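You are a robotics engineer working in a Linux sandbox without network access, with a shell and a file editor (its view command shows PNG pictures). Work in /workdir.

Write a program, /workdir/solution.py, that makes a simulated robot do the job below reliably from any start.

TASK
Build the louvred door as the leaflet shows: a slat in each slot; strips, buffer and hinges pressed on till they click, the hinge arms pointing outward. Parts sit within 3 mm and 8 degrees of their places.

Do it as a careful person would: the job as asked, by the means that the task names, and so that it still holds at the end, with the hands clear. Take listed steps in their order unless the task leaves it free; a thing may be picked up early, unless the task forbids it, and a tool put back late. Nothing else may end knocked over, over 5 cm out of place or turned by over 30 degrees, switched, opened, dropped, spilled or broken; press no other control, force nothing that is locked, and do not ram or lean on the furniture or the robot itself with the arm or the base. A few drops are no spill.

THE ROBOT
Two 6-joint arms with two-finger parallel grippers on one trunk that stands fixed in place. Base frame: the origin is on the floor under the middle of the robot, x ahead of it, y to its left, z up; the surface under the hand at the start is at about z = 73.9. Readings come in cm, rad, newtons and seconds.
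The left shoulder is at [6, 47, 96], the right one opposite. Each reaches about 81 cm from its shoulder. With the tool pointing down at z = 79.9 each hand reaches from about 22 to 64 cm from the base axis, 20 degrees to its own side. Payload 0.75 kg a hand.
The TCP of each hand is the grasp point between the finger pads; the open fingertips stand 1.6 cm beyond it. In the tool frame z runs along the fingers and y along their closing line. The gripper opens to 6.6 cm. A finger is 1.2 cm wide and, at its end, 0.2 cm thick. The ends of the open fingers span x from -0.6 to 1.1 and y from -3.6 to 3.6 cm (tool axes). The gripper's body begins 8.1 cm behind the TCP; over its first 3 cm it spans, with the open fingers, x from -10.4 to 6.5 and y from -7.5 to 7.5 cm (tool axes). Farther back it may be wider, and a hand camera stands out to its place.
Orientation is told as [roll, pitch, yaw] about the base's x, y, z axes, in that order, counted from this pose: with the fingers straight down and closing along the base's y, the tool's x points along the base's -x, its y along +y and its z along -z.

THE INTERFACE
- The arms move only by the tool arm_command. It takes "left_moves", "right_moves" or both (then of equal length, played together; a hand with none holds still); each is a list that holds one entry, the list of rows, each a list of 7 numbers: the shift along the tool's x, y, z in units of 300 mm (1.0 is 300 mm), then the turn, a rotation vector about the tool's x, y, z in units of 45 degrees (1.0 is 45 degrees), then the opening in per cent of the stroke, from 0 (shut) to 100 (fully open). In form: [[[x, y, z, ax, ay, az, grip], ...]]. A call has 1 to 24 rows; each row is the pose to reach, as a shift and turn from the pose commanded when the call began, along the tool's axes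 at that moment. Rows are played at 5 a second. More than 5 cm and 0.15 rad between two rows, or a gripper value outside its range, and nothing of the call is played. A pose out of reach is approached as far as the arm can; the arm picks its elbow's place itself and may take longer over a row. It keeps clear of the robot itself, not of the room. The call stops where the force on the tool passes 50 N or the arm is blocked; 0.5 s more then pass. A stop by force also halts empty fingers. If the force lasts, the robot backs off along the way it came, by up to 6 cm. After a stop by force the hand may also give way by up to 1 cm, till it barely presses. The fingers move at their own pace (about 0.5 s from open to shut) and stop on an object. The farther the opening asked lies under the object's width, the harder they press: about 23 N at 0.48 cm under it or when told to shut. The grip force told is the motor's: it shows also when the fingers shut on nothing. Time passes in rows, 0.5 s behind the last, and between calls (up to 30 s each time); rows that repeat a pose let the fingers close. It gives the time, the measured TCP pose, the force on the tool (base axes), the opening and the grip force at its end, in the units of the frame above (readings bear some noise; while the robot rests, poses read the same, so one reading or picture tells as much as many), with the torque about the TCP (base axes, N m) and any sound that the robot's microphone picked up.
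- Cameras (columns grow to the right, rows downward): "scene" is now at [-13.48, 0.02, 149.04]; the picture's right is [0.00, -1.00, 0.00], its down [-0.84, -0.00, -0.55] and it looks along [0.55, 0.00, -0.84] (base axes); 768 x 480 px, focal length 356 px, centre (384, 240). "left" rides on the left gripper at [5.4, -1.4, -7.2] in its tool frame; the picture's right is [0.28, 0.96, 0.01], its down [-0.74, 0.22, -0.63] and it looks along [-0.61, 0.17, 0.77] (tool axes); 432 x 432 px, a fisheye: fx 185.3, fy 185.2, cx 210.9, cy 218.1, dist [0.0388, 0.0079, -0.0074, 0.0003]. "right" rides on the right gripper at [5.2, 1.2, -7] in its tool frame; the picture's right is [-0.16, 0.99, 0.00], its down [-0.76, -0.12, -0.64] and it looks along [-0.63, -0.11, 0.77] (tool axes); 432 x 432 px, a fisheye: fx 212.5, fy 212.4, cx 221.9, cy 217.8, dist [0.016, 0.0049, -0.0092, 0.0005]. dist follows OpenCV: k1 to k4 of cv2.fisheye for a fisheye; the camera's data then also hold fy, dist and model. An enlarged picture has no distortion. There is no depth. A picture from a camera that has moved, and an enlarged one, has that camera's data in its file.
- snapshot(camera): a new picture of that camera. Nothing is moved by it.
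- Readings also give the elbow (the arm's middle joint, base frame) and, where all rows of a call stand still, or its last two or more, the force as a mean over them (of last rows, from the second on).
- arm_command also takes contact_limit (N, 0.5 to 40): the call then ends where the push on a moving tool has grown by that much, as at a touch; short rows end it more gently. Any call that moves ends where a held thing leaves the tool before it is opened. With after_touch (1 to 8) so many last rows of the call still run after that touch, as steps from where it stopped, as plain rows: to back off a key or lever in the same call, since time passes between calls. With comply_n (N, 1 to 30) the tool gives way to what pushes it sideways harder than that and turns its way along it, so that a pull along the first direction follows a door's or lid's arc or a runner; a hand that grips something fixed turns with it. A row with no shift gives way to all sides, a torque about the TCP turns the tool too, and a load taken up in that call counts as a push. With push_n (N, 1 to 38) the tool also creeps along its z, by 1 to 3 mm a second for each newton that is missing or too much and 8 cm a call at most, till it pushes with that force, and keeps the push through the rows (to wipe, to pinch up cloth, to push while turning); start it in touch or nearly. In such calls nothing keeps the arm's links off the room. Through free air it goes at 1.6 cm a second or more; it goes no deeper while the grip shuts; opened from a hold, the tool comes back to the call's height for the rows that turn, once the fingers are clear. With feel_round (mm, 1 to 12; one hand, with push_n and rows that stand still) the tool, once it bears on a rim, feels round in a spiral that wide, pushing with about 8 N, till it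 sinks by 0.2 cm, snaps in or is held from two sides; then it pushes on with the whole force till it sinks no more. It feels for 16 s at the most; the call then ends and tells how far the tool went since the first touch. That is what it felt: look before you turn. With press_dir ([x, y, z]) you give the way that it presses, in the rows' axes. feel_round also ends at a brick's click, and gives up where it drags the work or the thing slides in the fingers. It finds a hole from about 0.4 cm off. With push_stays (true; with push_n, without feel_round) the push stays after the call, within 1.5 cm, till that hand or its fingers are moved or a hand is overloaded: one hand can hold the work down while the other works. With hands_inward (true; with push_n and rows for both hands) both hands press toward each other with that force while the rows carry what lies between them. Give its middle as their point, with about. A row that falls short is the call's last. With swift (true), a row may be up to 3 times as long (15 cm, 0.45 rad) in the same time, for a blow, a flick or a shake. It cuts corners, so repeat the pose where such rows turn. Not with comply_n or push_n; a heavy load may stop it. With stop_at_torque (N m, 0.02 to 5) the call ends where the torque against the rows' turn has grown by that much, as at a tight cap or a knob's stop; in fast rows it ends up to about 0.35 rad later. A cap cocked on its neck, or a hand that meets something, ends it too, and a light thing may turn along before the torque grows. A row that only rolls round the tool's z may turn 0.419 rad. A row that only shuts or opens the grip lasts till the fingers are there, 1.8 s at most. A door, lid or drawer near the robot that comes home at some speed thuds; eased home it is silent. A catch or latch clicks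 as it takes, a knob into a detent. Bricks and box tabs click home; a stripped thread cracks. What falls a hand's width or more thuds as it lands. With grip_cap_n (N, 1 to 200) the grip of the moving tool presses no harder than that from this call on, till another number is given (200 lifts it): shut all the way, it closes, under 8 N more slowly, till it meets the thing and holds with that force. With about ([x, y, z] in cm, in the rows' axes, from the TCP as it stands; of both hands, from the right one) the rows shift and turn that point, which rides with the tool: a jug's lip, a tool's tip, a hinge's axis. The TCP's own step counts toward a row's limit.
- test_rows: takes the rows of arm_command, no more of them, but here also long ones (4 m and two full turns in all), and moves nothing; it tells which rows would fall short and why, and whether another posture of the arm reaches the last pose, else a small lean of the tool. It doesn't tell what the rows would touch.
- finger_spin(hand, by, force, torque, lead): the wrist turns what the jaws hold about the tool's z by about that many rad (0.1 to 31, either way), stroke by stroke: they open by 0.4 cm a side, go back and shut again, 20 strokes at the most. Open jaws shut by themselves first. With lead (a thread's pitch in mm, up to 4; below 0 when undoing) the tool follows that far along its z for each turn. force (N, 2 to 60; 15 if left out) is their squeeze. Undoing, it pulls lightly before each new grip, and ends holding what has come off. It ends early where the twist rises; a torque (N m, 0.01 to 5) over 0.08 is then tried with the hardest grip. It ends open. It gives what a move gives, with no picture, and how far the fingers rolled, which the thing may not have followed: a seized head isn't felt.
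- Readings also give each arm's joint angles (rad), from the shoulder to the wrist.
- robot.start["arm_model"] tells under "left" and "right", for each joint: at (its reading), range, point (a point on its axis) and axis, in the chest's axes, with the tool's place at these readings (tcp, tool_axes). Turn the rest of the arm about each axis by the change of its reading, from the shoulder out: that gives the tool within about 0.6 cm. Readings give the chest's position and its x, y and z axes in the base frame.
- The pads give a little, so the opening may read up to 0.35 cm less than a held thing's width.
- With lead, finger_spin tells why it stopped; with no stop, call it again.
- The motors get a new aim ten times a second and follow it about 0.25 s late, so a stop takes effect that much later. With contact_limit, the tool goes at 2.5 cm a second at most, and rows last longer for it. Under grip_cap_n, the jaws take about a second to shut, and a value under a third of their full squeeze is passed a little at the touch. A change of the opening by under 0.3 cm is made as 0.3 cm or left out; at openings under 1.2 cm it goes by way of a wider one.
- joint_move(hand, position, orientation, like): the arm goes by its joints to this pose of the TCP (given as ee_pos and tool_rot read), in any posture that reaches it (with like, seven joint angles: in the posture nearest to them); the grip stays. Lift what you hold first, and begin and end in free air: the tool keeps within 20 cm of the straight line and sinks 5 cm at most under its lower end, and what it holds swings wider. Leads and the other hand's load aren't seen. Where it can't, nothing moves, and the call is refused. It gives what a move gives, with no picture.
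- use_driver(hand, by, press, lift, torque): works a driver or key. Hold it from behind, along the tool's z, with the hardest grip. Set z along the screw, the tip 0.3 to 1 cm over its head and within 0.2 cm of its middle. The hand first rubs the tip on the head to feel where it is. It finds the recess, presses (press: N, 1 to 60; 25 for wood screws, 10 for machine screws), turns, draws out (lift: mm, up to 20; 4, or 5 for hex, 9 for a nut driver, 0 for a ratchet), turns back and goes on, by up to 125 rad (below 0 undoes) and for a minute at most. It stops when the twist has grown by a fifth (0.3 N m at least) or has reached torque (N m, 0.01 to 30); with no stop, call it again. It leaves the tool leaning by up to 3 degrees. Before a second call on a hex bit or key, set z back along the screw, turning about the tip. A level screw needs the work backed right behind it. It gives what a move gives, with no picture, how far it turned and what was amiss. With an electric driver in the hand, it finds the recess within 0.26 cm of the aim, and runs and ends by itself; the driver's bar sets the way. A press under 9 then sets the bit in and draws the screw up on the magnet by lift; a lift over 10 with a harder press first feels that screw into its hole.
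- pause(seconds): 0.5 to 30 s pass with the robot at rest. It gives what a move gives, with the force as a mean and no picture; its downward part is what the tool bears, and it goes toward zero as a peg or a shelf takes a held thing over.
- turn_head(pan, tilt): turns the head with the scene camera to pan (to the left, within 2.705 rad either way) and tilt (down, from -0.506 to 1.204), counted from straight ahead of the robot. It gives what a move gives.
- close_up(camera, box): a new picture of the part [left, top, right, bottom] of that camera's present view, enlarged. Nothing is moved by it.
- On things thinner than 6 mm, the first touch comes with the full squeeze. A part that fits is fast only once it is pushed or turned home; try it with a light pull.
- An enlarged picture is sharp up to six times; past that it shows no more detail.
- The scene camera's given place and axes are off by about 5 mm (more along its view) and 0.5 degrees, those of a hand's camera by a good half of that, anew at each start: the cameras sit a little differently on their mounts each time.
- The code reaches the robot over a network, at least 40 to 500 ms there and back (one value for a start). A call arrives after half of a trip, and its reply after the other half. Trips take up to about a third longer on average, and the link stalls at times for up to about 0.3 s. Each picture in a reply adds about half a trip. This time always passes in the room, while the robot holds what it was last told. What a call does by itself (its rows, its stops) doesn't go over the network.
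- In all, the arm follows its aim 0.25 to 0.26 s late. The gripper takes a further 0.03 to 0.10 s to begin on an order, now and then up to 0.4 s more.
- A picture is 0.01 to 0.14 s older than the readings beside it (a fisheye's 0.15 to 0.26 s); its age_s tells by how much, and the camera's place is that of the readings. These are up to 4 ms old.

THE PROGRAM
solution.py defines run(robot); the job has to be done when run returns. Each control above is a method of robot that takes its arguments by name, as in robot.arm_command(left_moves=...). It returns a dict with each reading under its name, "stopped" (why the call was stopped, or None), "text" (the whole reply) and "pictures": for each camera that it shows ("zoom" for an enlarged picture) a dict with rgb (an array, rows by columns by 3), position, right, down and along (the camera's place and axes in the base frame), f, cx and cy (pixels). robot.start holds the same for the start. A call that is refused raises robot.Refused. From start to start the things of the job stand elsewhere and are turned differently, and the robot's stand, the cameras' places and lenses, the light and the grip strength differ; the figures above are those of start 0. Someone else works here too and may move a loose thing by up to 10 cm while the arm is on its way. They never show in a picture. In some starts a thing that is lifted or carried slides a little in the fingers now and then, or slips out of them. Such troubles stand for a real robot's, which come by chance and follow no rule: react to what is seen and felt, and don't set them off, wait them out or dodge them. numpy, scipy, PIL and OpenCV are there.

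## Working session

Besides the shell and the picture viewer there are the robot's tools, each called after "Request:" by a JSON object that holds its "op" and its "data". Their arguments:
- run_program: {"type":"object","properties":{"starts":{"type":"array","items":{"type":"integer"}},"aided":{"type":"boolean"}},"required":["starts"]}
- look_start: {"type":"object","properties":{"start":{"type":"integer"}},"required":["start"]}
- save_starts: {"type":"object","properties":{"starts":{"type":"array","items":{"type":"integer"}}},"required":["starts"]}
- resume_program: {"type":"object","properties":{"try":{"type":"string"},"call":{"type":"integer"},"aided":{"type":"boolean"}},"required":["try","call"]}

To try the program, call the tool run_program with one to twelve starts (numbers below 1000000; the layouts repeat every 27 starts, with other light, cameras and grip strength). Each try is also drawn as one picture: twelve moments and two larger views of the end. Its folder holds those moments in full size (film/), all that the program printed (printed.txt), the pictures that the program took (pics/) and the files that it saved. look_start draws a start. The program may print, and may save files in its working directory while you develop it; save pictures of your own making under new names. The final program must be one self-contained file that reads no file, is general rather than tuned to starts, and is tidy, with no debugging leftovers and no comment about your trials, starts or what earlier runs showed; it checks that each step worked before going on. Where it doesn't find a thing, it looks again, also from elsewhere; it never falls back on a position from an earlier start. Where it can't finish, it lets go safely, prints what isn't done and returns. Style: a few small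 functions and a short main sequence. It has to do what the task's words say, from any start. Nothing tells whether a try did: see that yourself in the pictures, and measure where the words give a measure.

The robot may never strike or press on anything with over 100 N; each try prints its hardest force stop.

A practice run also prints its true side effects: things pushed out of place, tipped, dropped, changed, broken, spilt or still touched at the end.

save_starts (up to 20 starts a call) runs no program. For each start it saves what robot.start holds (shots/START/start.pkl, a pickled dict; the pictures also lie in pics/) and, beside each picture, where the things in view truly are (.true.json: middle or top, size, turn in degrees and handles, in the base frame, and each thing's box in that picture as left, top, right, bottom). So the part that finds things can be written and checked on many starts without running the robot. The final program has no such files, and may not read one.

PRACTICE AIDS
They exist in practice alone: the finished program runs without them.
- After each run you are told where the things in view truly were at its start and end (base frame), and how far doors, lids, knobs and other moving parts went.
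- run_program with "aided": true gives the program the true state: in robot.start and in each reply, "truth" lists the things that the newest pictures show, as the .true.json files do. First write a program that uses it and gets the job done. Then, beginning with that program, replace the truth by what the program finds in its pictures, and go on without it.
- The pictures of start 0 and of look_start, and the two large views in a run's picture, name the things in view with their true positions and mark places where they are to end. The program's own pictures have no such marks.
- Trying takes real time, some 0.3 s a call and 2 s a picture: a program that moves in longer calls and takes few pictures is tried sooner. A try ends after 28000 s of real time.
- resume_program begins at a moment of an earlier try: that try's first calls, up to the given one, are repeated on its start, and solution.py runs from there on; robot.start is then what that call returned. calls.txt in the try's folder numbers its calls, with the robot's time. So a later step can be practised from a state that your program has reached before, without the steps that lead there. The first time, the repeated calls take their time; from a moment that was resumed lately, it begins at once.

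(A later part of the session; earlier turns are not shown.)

View /workdir/v/m0.png

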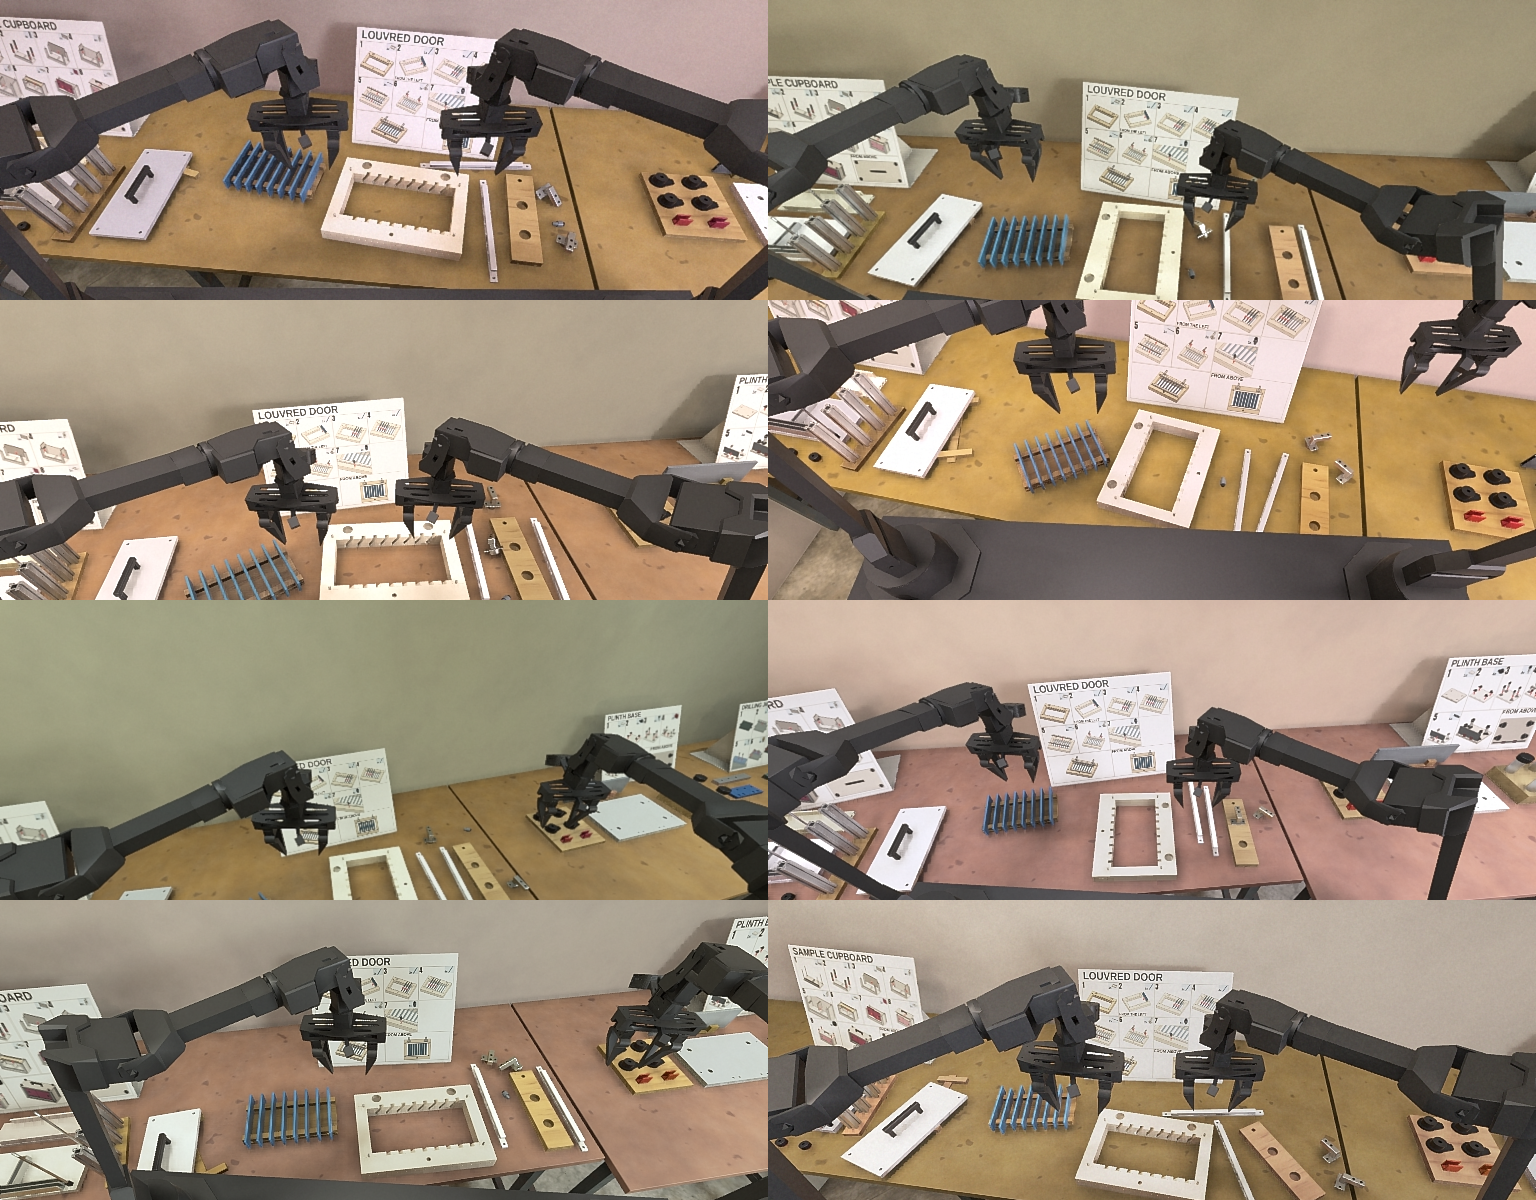

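View /workdir/v/m1.png

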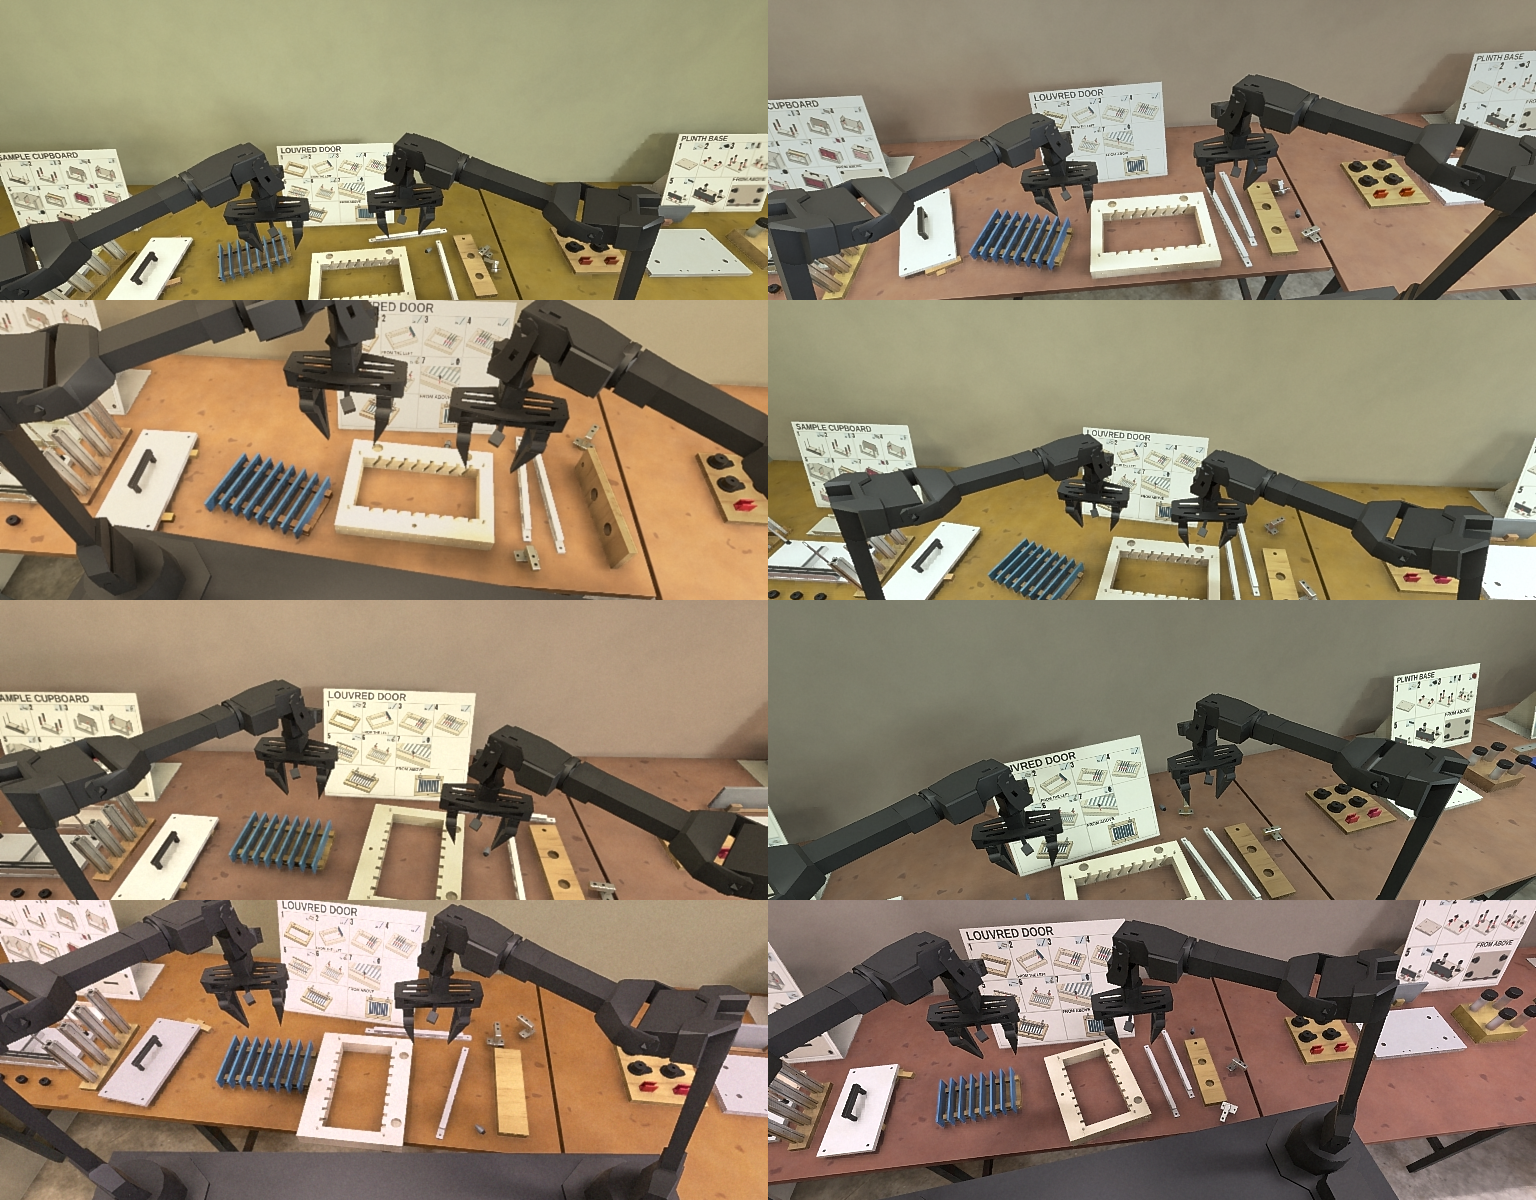

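```bash
cd /workdir; cat > solution.py <<'EOF'
import numpy as np, pickle
def run(robot):
    r=robot.joint_move(hand="left",position=[25,55,110],orientation=[0,0,0])
    print(r['text'])
    r=robot.joint_move(hand="right",position=[25,-62,110],orientation=[0,0,0])
    print(r['text'])
    r=robot.snapshot(camera="scene")
    print(r['text']); print(r.keys()); print(r.get('truth'))
    for box in ([345,20,525,165],[350,30,440,100],[420,30,510,100],[350,70,440,150],[420,70,510,165],[315,150,475,265],[320,150,400,205],[400,150,480,205],[315,200,400,265],[390,205,475,270],[215,130,335,210],[470,160,590,290],[525,175,585,215],[540,212,590,260],[470,170,510,200],[475,255,515,290]):
        r=robot.close_up(camera="scene",box=box)
        print(box,{k:(v if k!='rgb' else v.shape) for k,v in r['pictures']['zoom'].items()})
    print(r['text'])
EOF
```

```text
(no output)
```

Request:
{"op": "run_program", "data": {"starts": [0], "aided": true}}

```text
start 0: the program ran to its end; ended at 14 s after 19 calls; force stops 0; side effects: none; picture: runs/002_start0/film.png
truly, at the start (base frame, cm): door frame middle [45.3, -2.9, 76.2], turned -101.0 degrees; louvre slat middle [59.4, 41.8, 76.4], turned 0.0 degrees; louvre slat middle [58.7, 38.8, 76.4], turned 0.0 degrees; louvre slat middle [58.0, 35.8, 76.4], turned 0.0 degrees; louvre slat middle [57.3, 32.8, 76.4], turned 0.0 degrees; louvre slat middle [56.6, 29.8, 76.4], turned 0.0 degrees; louvre slat middle [56.0, 26.7, 76.4], turned 0.0 degrees; louvre slat middle [55.3, 23.7, 76.4], turned 0.0 degrees; louvre slat middle [54.6, 20.7, 76.4], turned 0.0 degrees; cover strip middle [39.6, -25.6, 74.7], turned -4.0 degrees; cover strip middle [60.8, -25.3, 74.7], turned -90.0 degrees; door hinge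 middle [49.0, -43.2, 75.3], turned 126.0 degrees; door hinge middle [33.1, -43.4, 76.0], turned 67.0 degrees; door buffer middle [40.3, -43.6, 74.7], turned -177.0 degrees; hinge holder middle [42.4, -34.7, 74.8], turned -97.0 degrees; slat rack middle [57.0, 31.3, 74.9], turned -103.0 degrees
truly, at the end (base frame, cm): door frame middle [45.3, -2.9, 76.2], turned -101.0 degrees; louvre slat middle [59.4, 41.8, 76.4], turned 0.0 degrees; louvre slat middle [58.7, 38.8, 76.4], turned 0.0 degrees; louvre slat middle [58.0, 35.8, 76.4], turned 0.0 degrees; louvre slat middle [57.3, 32.8, 76.4], turned 0.0 degrees; louvre slat middle [56.6, 29.8, 76.4], turned 0.0 degrees; louvre slat middle [56.0, 26.7, 76.4], turned 0.0 degrees; louvre slat middle [55.3, 23.7, 76.4], turned 0.0 degrees; louvre slat middle [54.6, 20.7, 76.4], turned 0.0 degrees; cover strip middle [39.6, -25.6, 74.7], turned -4.0 degrees; cover strip middle [60.8, -25.3, 74.7], turned -90.0 degrees; door hinge middle [49.0, -43.2, 75.3], turned 126.0 degrees; door hinge middle [33.1, -43.4, 76.0], turned 67.0 degrees; door buffer middle [40.3, -43.6, 74.7], turned -177.0 degrees; plinth clip middle [40.4, -73.9, 76.1], turned -95.0 degrees; corner post middle [37.6, 80.3, 82.2], turned -96.0 degrees
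  0.002 , -0.8367]), 'f': 3104.2, 'cx': -104.7, 'cy': 785.5, 'age_s': 0.04, 'rgb': (480, 768, 3)}
[315, 200, 400, 265] {'position': array([-1.3480e+01,  2.0000e-02,  1.4904e+02]), 'right': array([ 0.0036, -1.    ,  0.    ]), 'down': array([-0.8367, -0.003 , -0.5477]), 'along': array([ 0.5477,  0.002 , -0.8367]), 'f': 2626.6, 'cx': 579.7, 'cy': 295.4, 'age_s': 0.044, 'rgb': (480, 768, 3)}
[390, 205, 475, 270] {'position': array([-1.3480e+01,  2.0000e-02,  1.4904e+02]), 'right': array([ 0.0036, -1.    ,  0.    ]), 'down': array([-0.8367, -0.003 , -0.5477]), 'along': array([ 0.5477,  0.002 , -0.8367]), 'f': 2626.6, 'cx': 25.8, 'cy': 258.5, 'age_s': 0.049, 'rgb': (480, 768, 3)}
[215, 130, 335, 210] {'position': array([-1.3480e+01,  2.0000e-02,  1.4904e+02]), 'right': array([ 0.0036, -1.    ,  0.    ]), 'down': array([-0.8367, -0.003 , -0.5477]), 'along': array([ 0.5477,  0.002 , -0.8367]), 'f': 2134.1, 'cx': 1038.0, 'cy': 660.0, 'age_s': 0.053, 'rgb': (480, 768, 3)}
[470, 160, 590, 290] {'position': array([-1.3480e+01,  2.0000e-02,  1.4904e+02]), 'right': array([ 0.0036, -1.    ,  0.    ]), 'down': array([-0.8367, -0.003 , -0.5477]), 'along': array([ 0.5477,  0.002 , -0.8367]), 'f': 1313.3, 'cx': -155.1, 'cy': 295.4, 'age_s': 0.024, 'rgb': (480, 768, 3)}
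[525, 175, 585, 215] {'position': array([-1.3480e+01,  2.0000e-02,  1.4904e+02]), 'right': array([ 0.0036, -1.    ,  0.    ]), 'down': array([-0.8367, -0.003 , -0.5477]), 'along': array([ 0.5477,  0.002 , -0.8367]), 'f': 4268.2, 'cx': -1668.0, 'cy': 780.0, 'age_s': 0.028, 'rgb': (480, 768, 3)}
[540, 212, 590, 260] {'position': array([-1.3480e+01,  2.0000e-02,  1.4904e+02]), 'right': array([ 0.0036, -1.    ,  0.    ]), 'down': array([-0.8367, -0.003 , -0.5477]), 'along': array([ 0.5477,  0.002 , -0.8367]), 'f': 3556.8, 'cx': -1426.0, 'cy': 280.0, 'age_s': 0.033, 'rgb': (480, 768, 3)}
[470, 170, 510, 200] {'position': array([-1.3480e+01,  2.0000e-02,  1.4904e+02]), 'right': array([ 0.0036, -1.    ,  0.    ]), 'down': array([-0.8367, -0.003 , -0.5477]), 'along': array([ 0.5477,  0.002 , -0.8367]), 'f': 5690.9, 'cx': -1312.0, 'cy': 1120.0, 'age_s': 0.037, 'rgb': (480, 768, 3)}
[475, 255, 515, 290] {'position': array([-1.3480e+01,  2.0000e-02,  1.4904e+02]), 'right': array([ 0.0036, -1.    ,  0.    ]), 'down': array([-0.8367, -0.003 , -0.5477]), 'along': array([ 0.5477,  0.002 , -0.8367]), 'f': 4878.0, 'cx': -1138.3, 'cy': -205.7, 'age_s': 0.041, 'rgb': (480, 768, 3)}
13.71 times; it has an f, cx and cy of its own
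```

```bash
cd /workdir; ls -R runs/002_start0; head -c 7000 runs/002_start0/printed.txt; cat runs/002_start0/calls.txt
```

```text
runs/002_start0:
calls.txt
film
film.png
pics
printed.txt
solution.py

runs/002_start0/film:
00_0s.png
01_0s.png
02_5s.png
03_5s.png
04_5s.png
05_6s.png
06_6s.png
07_11s.png
08_11s.png
09_11s.png
10_14s.png
11_14s.png

runs/002_start0/pics:
000_left.json
000_left.png
000_right.json
000_right.png
000_scene.json
000_scene.png
004_scene.json
004_scene.png
005_zoom.json
005_zoom.png
006_zoom.json
006_zoom.png
007_zoom.json
007_zoom.png
008_zoom.json
008_zoom.png
009_zoom.json
009_zoom.png
010_zoom.json
010_zoom.png
011_zoom.json
011_zoom.png
012_zoom.json
012_zoom.png
013_zoom.json
013_zoom.png
014_zoom.json
014_zoom.png
016_zoom.json
016_zoom.png
017_zoom.json
017_zoom.png
018_zoom.json
018_zoom.png
019_zoom.json
019_zoom.png
020_zoom.json
020_zoom.png
021_zoom.json
021_zoom.png
clock: 2.4
left_ee_pos: [25.25, 54.99, 109.74]
left_tool_rot: [-0.005, 0.01, -0.003]
left_contact_force: [6.8, 2.6, 3.6]
left_moment: [0.06, -0.28, -0.01]
left_width: 6.6
left_finger_force: 0.0
left_joint angles: [-0.394, -0.48, 0.0, 1.906, 0.002, 1.728, -0.4]
left_elbow: [-1.9, 43.68, 125.4]
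right_ee_pos: [31.72, -15.37, 103.28]
right_tool_rot: [-0.012, 0.012, 0.004]
right_contact_force: [-1.2, -2.3, -1.9]
right_moment: [0.01, -0.19, 0.0]
right_width: 6.6
right_finger_force: 0.0
right_joint angles: [0.887, 0.176, 0.0, 1.435, 0.002, 1.546, 0.881]
right_elbow: [13.0, -38.4, 124.52]
chest position: [0.0, 0.03, 96.01]
chest axes: [[1.0, 0.0, 0.0], [0.0, 1.0, 0.0], [0.0, 0.0, 1.0]]
head pan, tilt: [0.003, 0.991]
clock: 5.2
left_ee_pos: [25.24, 54.98, 109.73]
left_tool_rot: [-0.005, 0.01, -0.003]
left_contact_force: [7.5, 2.3, 4.7]
left_moment: [0.06, -0.29, -0.01]
left_width: 6.6
left_finger_force: 0.1
left_joint angles: [-0.394, -0.48, 0.0, 1.906, 0.002, 1.73, -0.4]
left_elbow: [-1.9, 43.68, 125.4]
right_ee_pos: [25.26, -62.07, 109.57]
right_tool_rot: [0.009, 0.009, 0.004]
right_contact_force: [6.4, -4.6, 4.4]
right_moment: [-0.13, -0.28, -0.03]
right_width: 6.6
right_finger_force: 0.0
right_joint angles: [-0.665, -0.363, 0.0, 1.82, 0.0, 1.698, -0.668]
right_elbow: [2.01, -43.89, 126.19]
chest position: [0.0, 0.03, 96.01]
chest axes: [[1.0, 0.0, 0.0], [0.0, 1.0, 0.0], [0.0, 0.0, 1.0]]
head pan, tilt: [0.003, 0.991]
taken
dict_keys(['stopped', 'text', 'taken', 'truth', 'pictures'])
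[{'name': 'door frame', 'centre': [45.3, -2.9, 76.2], 'size': [34.1, 25.4, 4.5], 'yaw': -101.0, 'tilt': 0, 'foot_top_z': [73.9, 78.4]}, {'name': 'louvre slat', 'centre': [59.4, 41.8, 76.4], 'size': [3.3, 16.3, 0.6], 'yaw': 0.0, 'tilt': 90, 'foot_top_z': [74.7, 78.0]}, {'name': 'louvre slat', 'centre': [58.7, 38.8, 76.4], 'size': [3.3, 16.3, 0.6], 'yaw': 0.0, 'tilt': 90, 'foot_top_z': [74.7, 78.0]}, {'name': 'louvre slat', 'centre': [58.0, 35.8, 76.4], 'size': [3.3, 16.3, 0.6], 'yaw': 0.0, 'tilt': 90, 'foot_top_z': [74.7, 78.0]}, {'name': 'louvre slat', 'centre': [57.3, 32.8, 76.4], 'size': [3.3, 16.3, 0.6], 'yaw': 0.0, 'tilt': 90, 'foot_top_z': [74.7, 78.0]}, {'name': 'louvre slat', 'centre': [56.6, 29.8, 76.4], 'size': [3.3, 16.3, 0.6], 'yaw': 0.0, 'tilt': 90, 'foot_top_z': [74.7, 78.0]}, {'name': 'louvre slat', 'centre': [56.0, 26.7, 76.4], 'size': [3.3, 16.3, 0.6], 'yaw': 0.0, 'tilt': 90, 'foot_top_z': [74.7, 78.0]}, {'name': 'louvre slat', 'centre': [55.3, 23.7, 76.4], 'size': [3.3, 16.3, 0.6], 'yaw': 0.0, 'tilt': 90, 'foot_top_z': [74.7, 78.0]}, {'name': 'louvre slat', 'centre': [54.6, 20.7, 76.4], 'size': [3.3, 16.3, 0.6], 'yaw': 0.0, 'tilt': 90, 'foot_top_z': [74.7, 78.0]}, {'name': 'cover strip', 'centre': [39.6, -25.6, 74.7], 'size': [31.6, 1.7, 1.7], 'yaw': -4.0, 'tilt': 0, 'foot_top_z': [73.9, 75.6]}, {'name': 'cover strip', 'centre': [60.8, -25.3, 74.7], 'size': [31.6, 1.7, 1.7], 'yaw': -90.0, 'tilt': 0, 'foot_top_z': [73.9, 75.6]}, {'name': 'door hinge', 'centre': [49.0, -43.2, 75.3], 'size': [5.0, 6.1, 4.2], 'yaw': 126.0, 'tilt': 38, 'foot_top_z': [71.5, 79.1]}, {'name': 'door hinge', 'centre': [33.1, -43.4, 76.0], 'size': [5.0, 6.1, 4.2], 'yaw': 67.0, 'tilt': 0, 'foot_top_z': [73.9, 78.1]}, {'name': 'door buffer', 'centre': [40.3, -43.6, 74.7], 'size': [1.7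, 1.7, 3.0], 'yaw': -177.0, 'tilt': 91, 'foot_top_z': [73.7, 75.7]}, {'name': 'plinth clip', 'centre': [40.4, -73.9, 76.1], 'size': [3.3, 1.8, 3.0], 'yaw': -95.0, 'tilt': 0, 'foot_top_z': [74.6, 77.6]}, {'name': 'corner post', 'centre': [37.6, 80.3, 82.2], 'size': [2.8, 2.8, 14.1], 'yaw': -96.0, 'tilt': 0, 'foot_top_z': [75.2, 89.3]}]
[345, 20, 525, 165] {'position': array([-1.3480e+01,  2.0000e-02,  1.4904e+02]), 'right': array([ 0.0036, -1.    ,  0.    ]), 'down': array([-0.8367, -0.003 , -0.5477]), 'along': array([ 0.5477,  0.002 , -0.8367]), 'f': 1177.4, 'cx': 215.2, 'cy': 728.3, 'age_s': 0.033, 'rgb': (480, 768, 3)}
[350, 30, 440, 100] {'position': array([-1.3480e+01,  2.0000e-02,  1.4904e+02]), 'right': array([ 0.0036, -1.    ,  0.    ]), 'down': array([-0.8367, -0.003 , -0.5477]), 'along': array([ 0.5477,  0.002 , -0.8367]), 'f': 2439.0, 'cx': 308.6, 'cy': 1440.0, 'age_s': 0.037, 'rgb': (480, 768, 3)}
[420, 30, 510, 100] {'position': array([-1.3480e+01,  2.0000e-02,  1.4904e+02]), 'right': array([ 0.0036, -1.    ,  0.    ]), 'down': array([-0.8367, -0.003 , -0.5477]), 'along': array([ 0.5477,  0.002 , -0.8367]), 'f': 2439.0, 'cx': -171.4, 'cy': 1440.0, 'age_s': 0.052, 'rgb': (480, 768, 3)}
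[350, 70, 440, 150] {'position': array([-1.3480e+01,  2.0000e-02,  1.4904e+02]), 'right': array([ 0.0036, -1.    ,  0.    ]), 'down': array([-0.8367, -0.003 , -0.5477]), 'along': array([ 0.5477,  0.002 , -0.8367]), 'f': 2134.1, 'cx': 318.0, 'cy': 1020.0, 'age_s': 0.056, 'rgb': (480, 768, 3)}
[420, 70, 510, 165] {'position': array([-1.3480e+01,  2.0000e-02,  1.4904e+02]), 'right': array([ 0.0036, -1.    ,  0.    ]), 'down': array([-0.8367, -0.003 , -0.5477]), 'along': array([ 0.5477,  0.002 , -0.8367]), 'f': 1797.1, 'cx': -25.3, 'cy': 858.9, 'age_s': 0.027, 'rgb': (480, 768, 3)}
[315, 150, 475, 265] {'position': array([-1.3480e+01,  2.0000e-02,  1.4904e+02]), 'right': array([ 0.0036, -1.    ,  0.    ]), 'down': array([-0.8367, -0.003 , -0.5477]), 'along': array([ 0.5477,  0.002 , -0.8367]), 'f': 1484.6, 'cx': 338.1, 'cy': 375.7, 'age_s': 0.031, 'rgb': (480, 768, 3)}
[320, 150, 400, 205] {'position': array([-1.3480e+01,  2.0000e-02,  1.4904e+02]), 'right': array([ 0.0036, -1.    ,  0.    ]), 'down': array([-0.8367, -0.003 , -0.5477]), 'along': array([ 0.5477,  0.002 , -0.8367]), 'f': 3104.2, 'cx': 593.5, 'cy': 785.5, 'age_s': 0.036, 'rgb': (480, 768, 3)}
[400, 150, 480, 205] {'position': array([-1.3480e+01,  2.0000e-02,  1.4904e+02]), 'right': array([ 0.0036, -1.    ,  0.    ]), 'down': array([-0.8367, -0.003 , -0.5477]), 'along': array([ 0.5477,  0.002 , -0.8367]), 'f': 3104.2, 'cx': -104.7, 'cy': 785.5, 'age_s': 0.04, 'rgb': (480, 768, 3)}
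[315, 200, 400, 265] {'position': array([-1.3480e+01,  2.0000e-02,  1.4904e+02]), 'right': array([ 0.0036, -1.    ,  0.    ]), 'down': array([-0.8367, -0.003 , -0.5477]), 'along': array([ 0.5477,  0.002 , -0.8367]), 'f': 2626.6, 'cx': 579.7, 'cy': 295.4, 'age_s': 0.044, 'rgb': (480, 768, 3)}
[390, 205, 475, 270] {'position': array([-1.3480e+01,  2.0000e-02,  1.4904e+02]), 'right': array([ 0.0036, -1.    ,  0.    ]), 'down': array([-0.8367, -0.003 , -0.5477]), 'along': array([ 0.5477,  0.002 , -0.8367]), 'f': 2626.6, 'cx': 25.8, 'cy': 258.5, 'age_s': 0.049, 'rgb': (480, 768, 3)}
[215, 130, 335, 210] {'position': array([-1.3480e+01,  2.0000e-02,  1.4904e+02]), 'right': array([ 0.0036, -1.    ,  0.    ]), 'down': array([-0.8367, -0.003 , -0.5477]), 'along': array([ 0.5477,  0.002 , -0.8367]), 'f': 2134.1, 'cx': 1038.0, 'cy': 660.0, 'age_s': 0.053, 'rgb': (480, 768, 3)}
[470, 160, 590, 290] {'position': array([-1.3480e+01,  2.0000e-02,  1.4904e+02]), 'right': array([ 0.0036, -1.    ,  0.    ]), 'down': a1 2.4 s joint_move
2 5.2 s joint_move
3 5.5 s snapshot
4 6.0 s close_up
5 6.6 s close_up
6 7.1 s close_up
7 7.7 s close_up
8 8.2 s close_up
9 8.8 s close_up
10 9.3 s close_up
11 9.8 s close_up
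12 10.4 s close_up
13 10.9 s close_up
14 11.4 s close_up
15 12.0 s close_up
16 12.5 s close_up
17 13.1 s close_up
18 13.6 s close_up
19 14.2 s close_up
```

View /workdir/runs/002_start0/film.png

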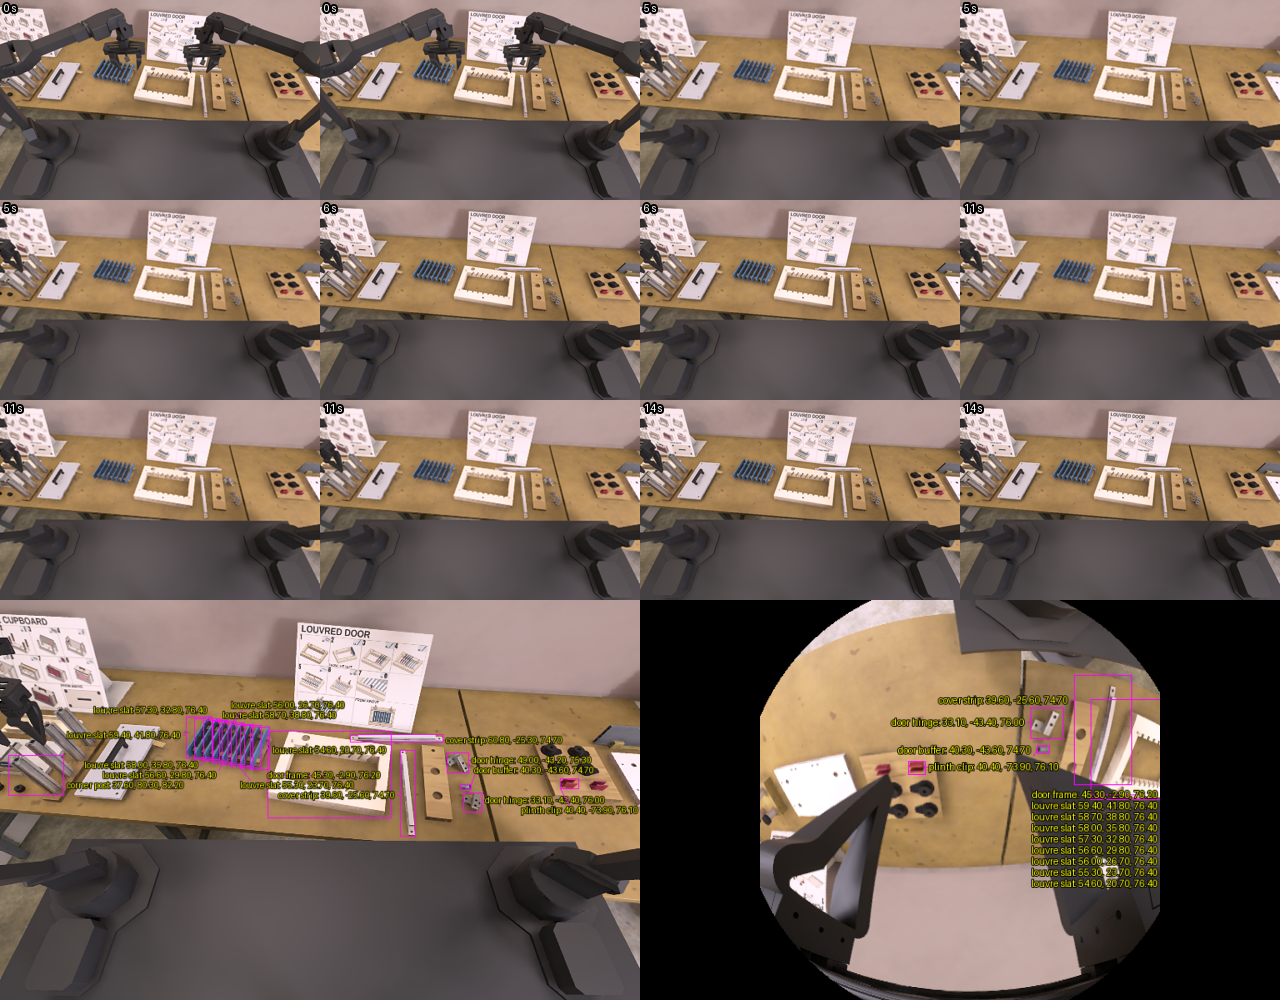

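```bash
cd /workdir; cat > mont.py <<'EOF'
import sys
from PIL import Image
def mont(out, files, cols=2, scale=1.0):
    ims=[Image.open(f).convert('RGB') if isinstance(f,str) else (Image.fromarray(f) if not isinstance(f,Image.Image) else f) for f in files]
    if scale!=1: ims=[i.resize((int(i.width*scale),int(i.height*scale)),Image.LANCZOS) for i in ims]
    w=max(i.width for i in ims);h=max(i.height for i in ims)
    rows=(len(ims)+cols-1)//cols
    W=Image.new('RGB',(w*cols,h*rows))
    for k,i in enumerate(ims): W.paste(i,((k%cols)*w,(k//cols)*h))
    W.save(out)
if __name__=='__main__':
    mont(sys.argv[1],sys.argv[4:],int(sys.argv[2]),float(sys.argv[3]))
EOF
P=runs/002_start0/pics; python3 mont.py v/a.png 2 1 $P/006_zoom.png $P/007_zoom.png $P/008_zoom.png $P/009_zoom.png; python3 mont.py v/b.png 2 1 $P/011_zoom.png $P/012_zoom.png $P/013_zoom.png $P/014_zoom.png;  python3 mont.py v/c.png 2 1 $P/016_zoom.png $P/017_zoom.png $P/018_zoom.png $P/019_zoom.png $P/020_zoom.png $P/021_zoom.png
```

```text
(no output)
```

View /workdir/v/a.png

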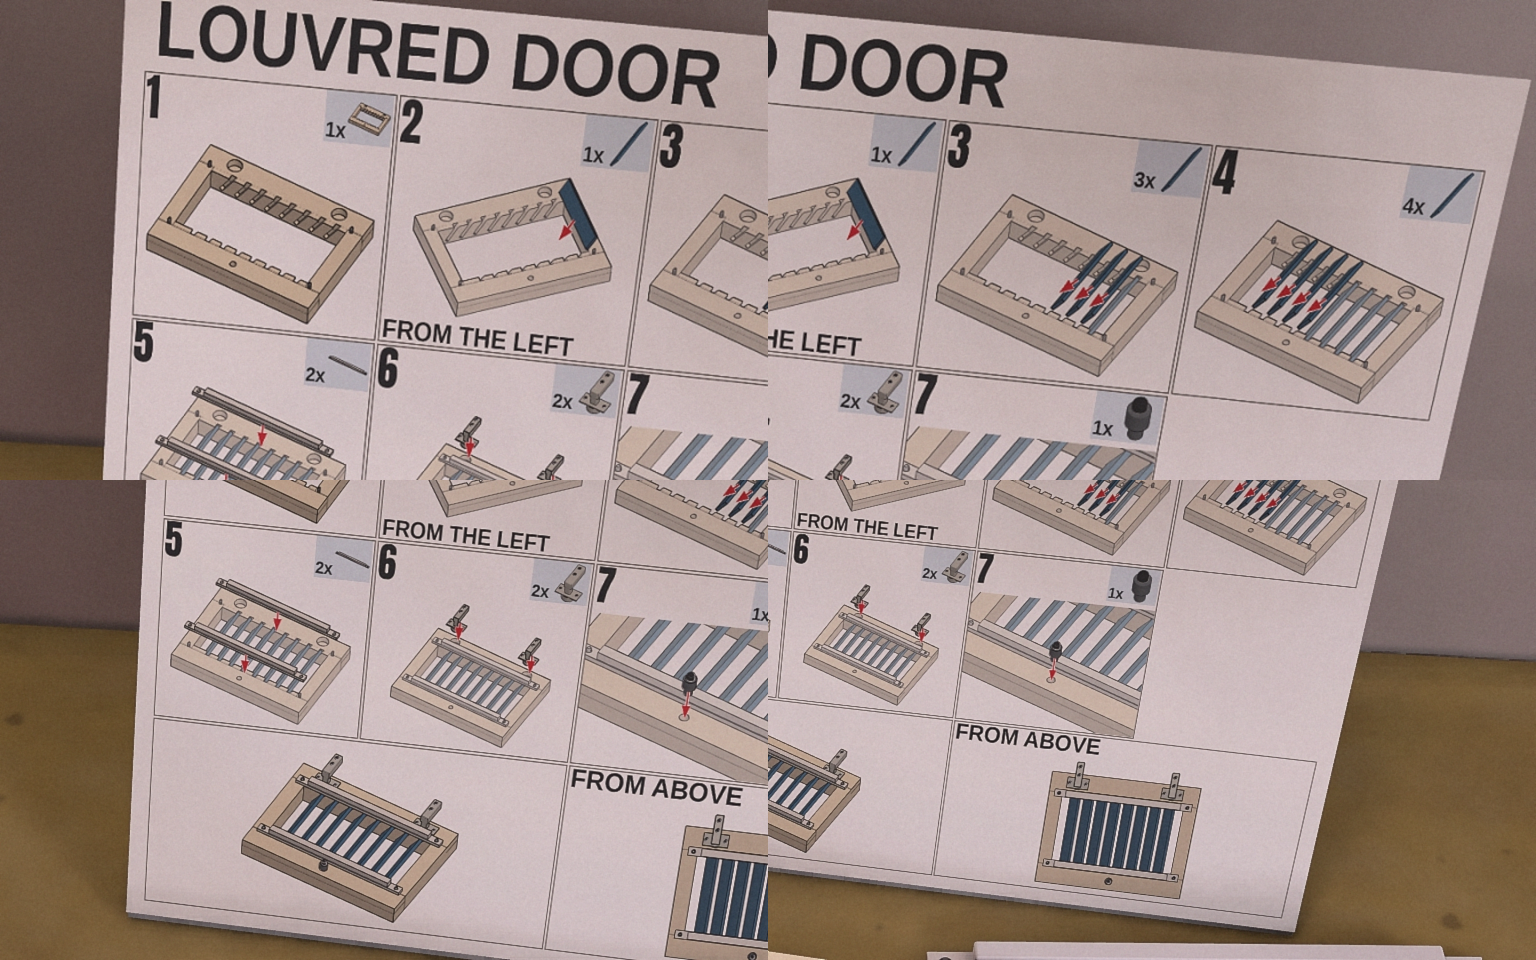

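View /workdir/v/b.png

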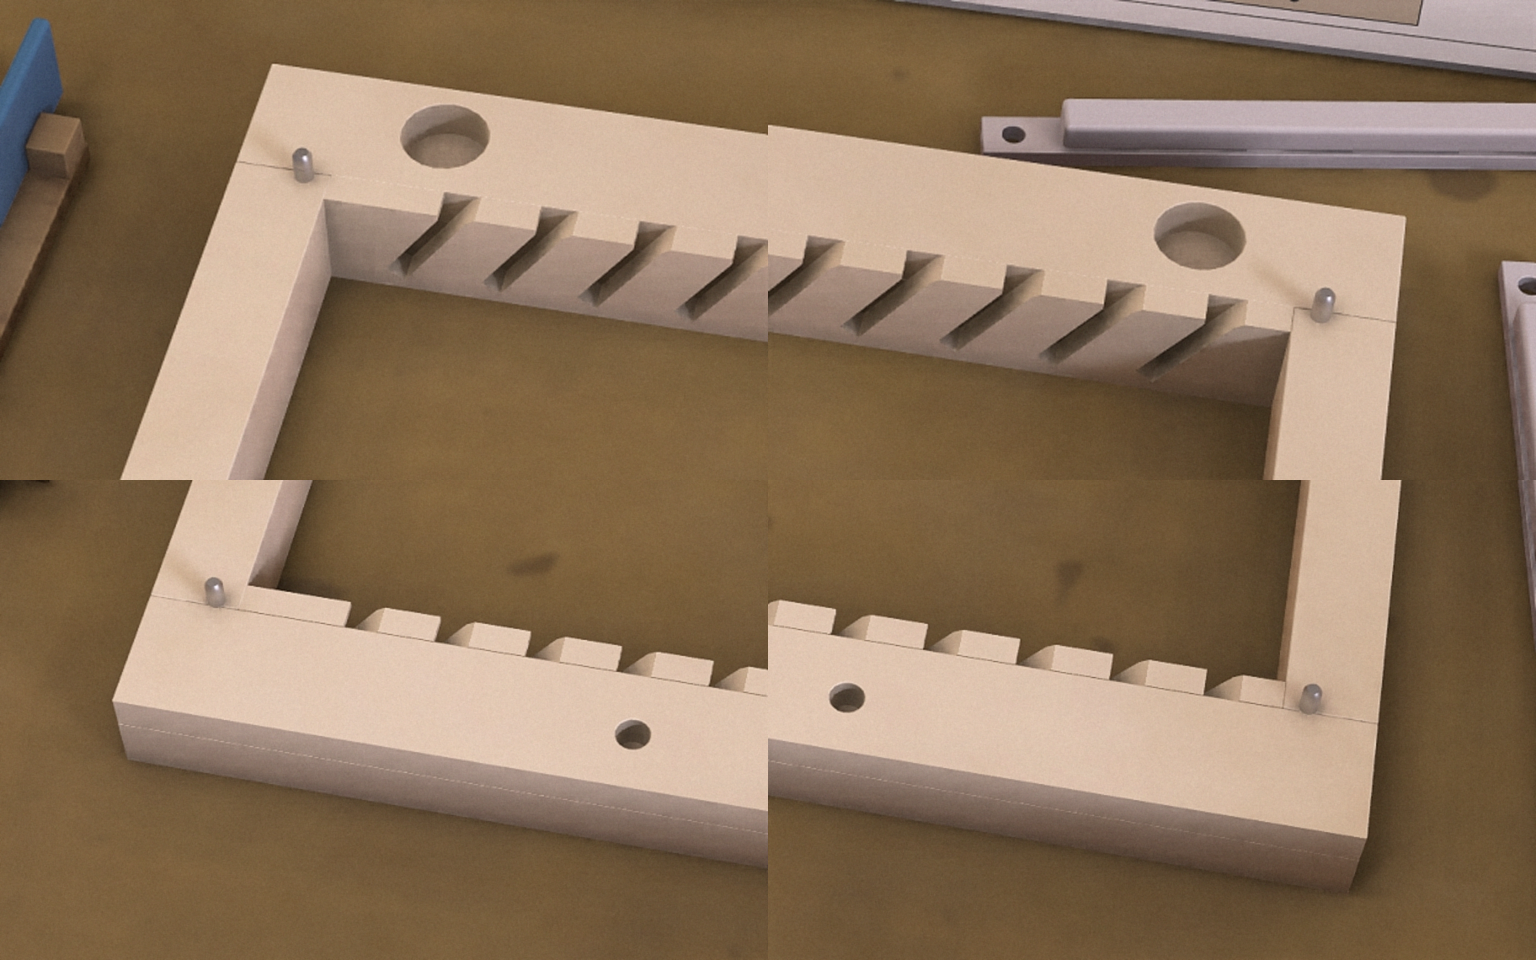

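View /workdir/v/c.png

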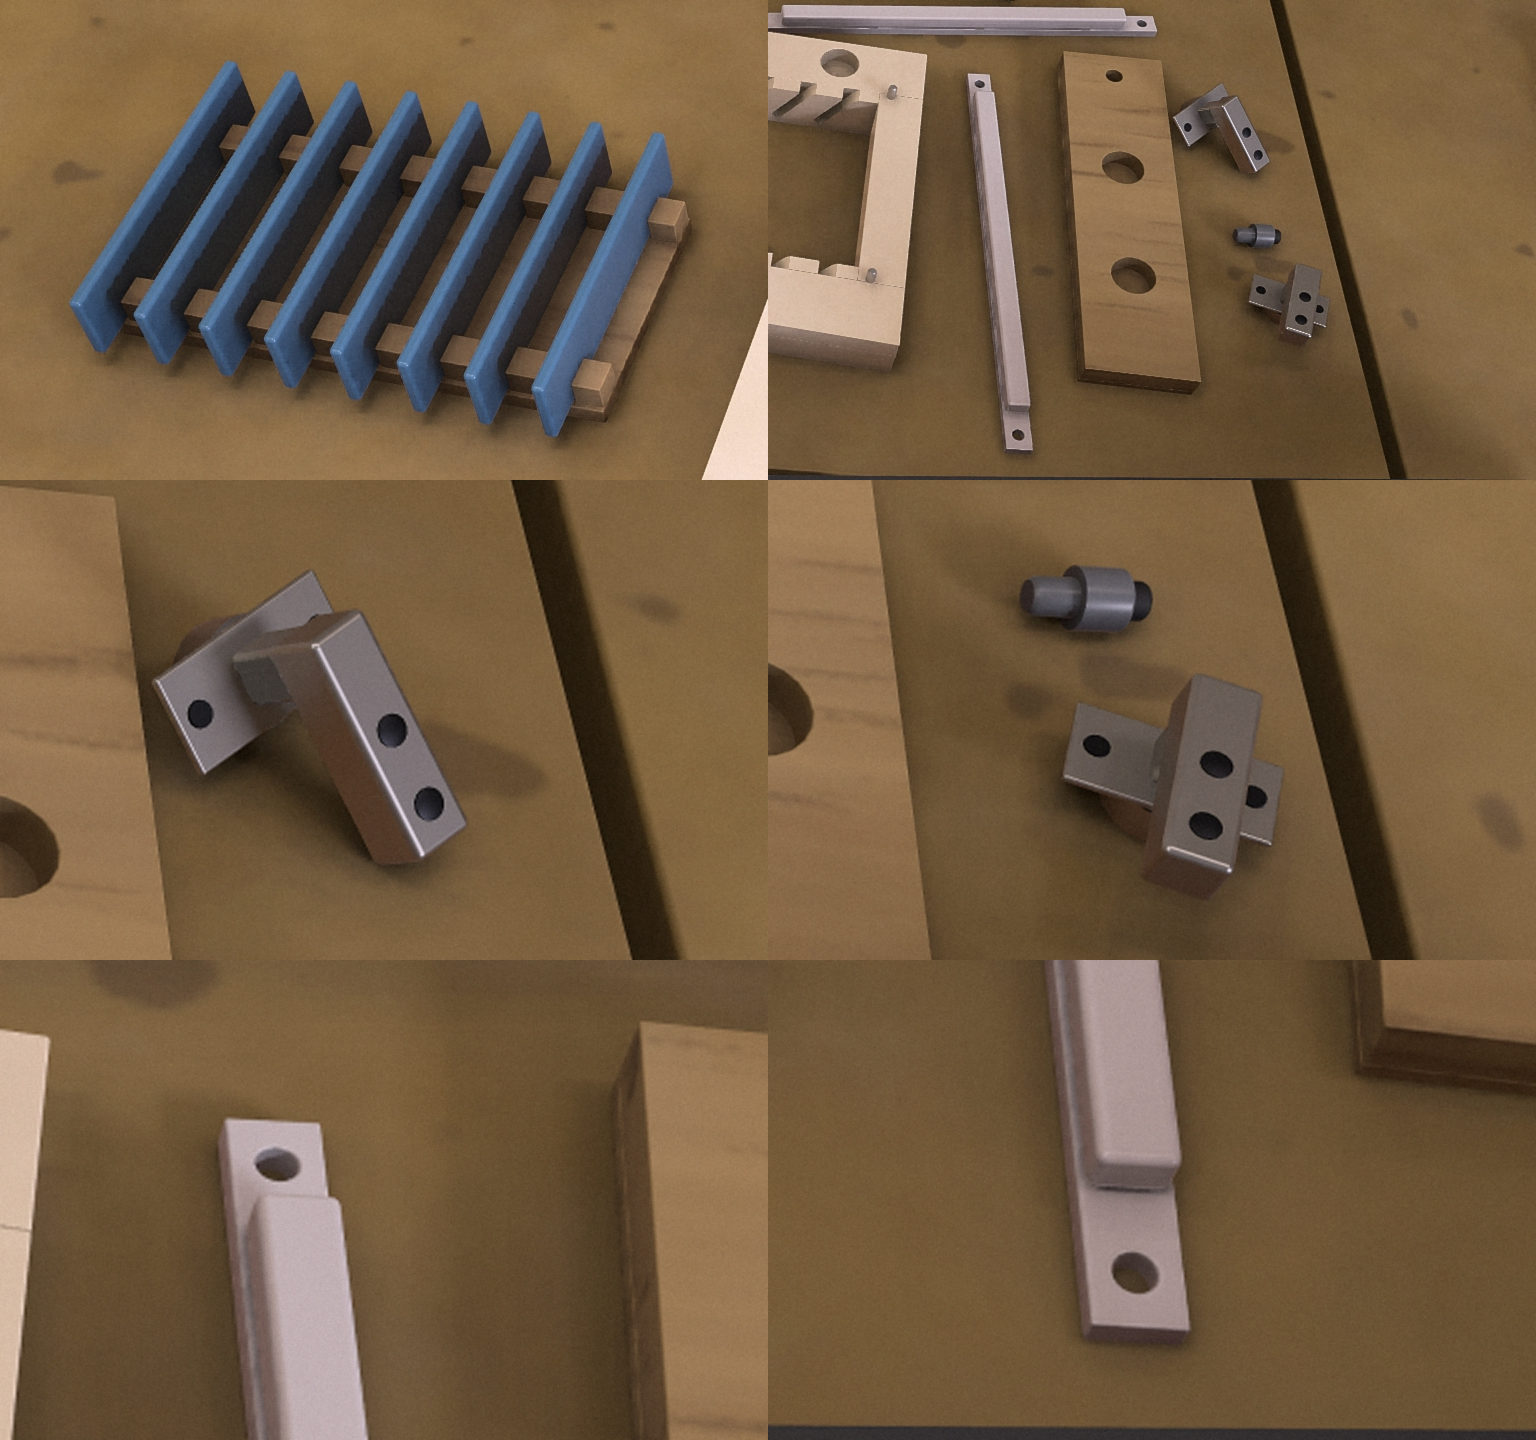

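```bash
cd /workdir
cat > solution.py <<'EOF'
import numpy as np, pickle, time, os
from scipy.spatial.transform import Rotation as Rot
R0=np.diag([-1.,1,-1])
def pose(r,h): return np.array(r[h+'_ee_pos']), Rot.from_euler('xyz',r[h+'_tool_rot']).as_matrix()@R0
def run(robot):
    print(os.getcwd(), os.cpu_count(), [a for a in dir(robot) if not a.startswith('_')])
    t=time.time()
    r=robot.joint_move(hand="right",position=[25,-62,110],orientation=[0,0,0])
    print('jm',time.time()-t); t=time.time()
    r=robot.joint_move(hand="left",position=[45,-2,86],orientation=[0,0,0])
    print('jm',time.time()-t); t=time.time()
    print(r['left_ee_pos'],r['left_tool_rot'])
    r=robot.arm_command(left_moves=[[[0,0,0,0,0,0,10]]])
    print('ac',time.time()-t); t=time.time()
    print(r['text'],r.keys(),r['pictures'].keys())
    for ax in range(6):
        for s in [1]*4+[-1]*8+[1]*4:
            row=[0]*6+[10]; row[ax]=s*(0.1/30 if ax<3 else 0.3/45)
            r=robot.arm_command(left_moves=[[row]])
            print(ax,s,r['clock'],r['left_ee_pos'],r['left_tool_rot'],r['left_joint angles'],r['left_contact_force'])
    print('96 ac',time.time()-t); t=time.time()
    r=robot.snapshot(camera='left')
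    print('snap',time.time()-t); t=time.time()
    r=robot.close_up(camera='left',box=[108,108,324,324])
    print('zoom',time.time()-t,r['text'],{k:(v if k!='rgb' else v.shape) for k,v in r['pictures']['zoom'].items()}); t=time.time()
    r=robot.close_up(camera='scene',box=[300,100,500,265])
    print('zoom',time.time()-t); t=time.time()
    r=robot.test_rows(left_moves=[[[-1,0,0,0,0,0,10]]])
    print(r['text'])
    r=robot.arm_command(left_moves=[[[0,0,k/30,0,0,0,10] for k in range(1,14)]],contact_limit=6)
    print(r['text'],r['stopped'])
    r=robot.arm_command(left_moves=[[[0,0,0,0,0,0,10]]])
    print(r['left_ee_pos'],r['left_tool_rot'],r['left_contact_force'])
    r=robot.arm_command(left_moves=[[[0,0,-k/30,0,0,0,10] for k in range(1,11)]])
    print(r['left_ee_pos'],r['left_tool_rot'],r['left_contact_force'])
EOF
```

```text
(no output)
```

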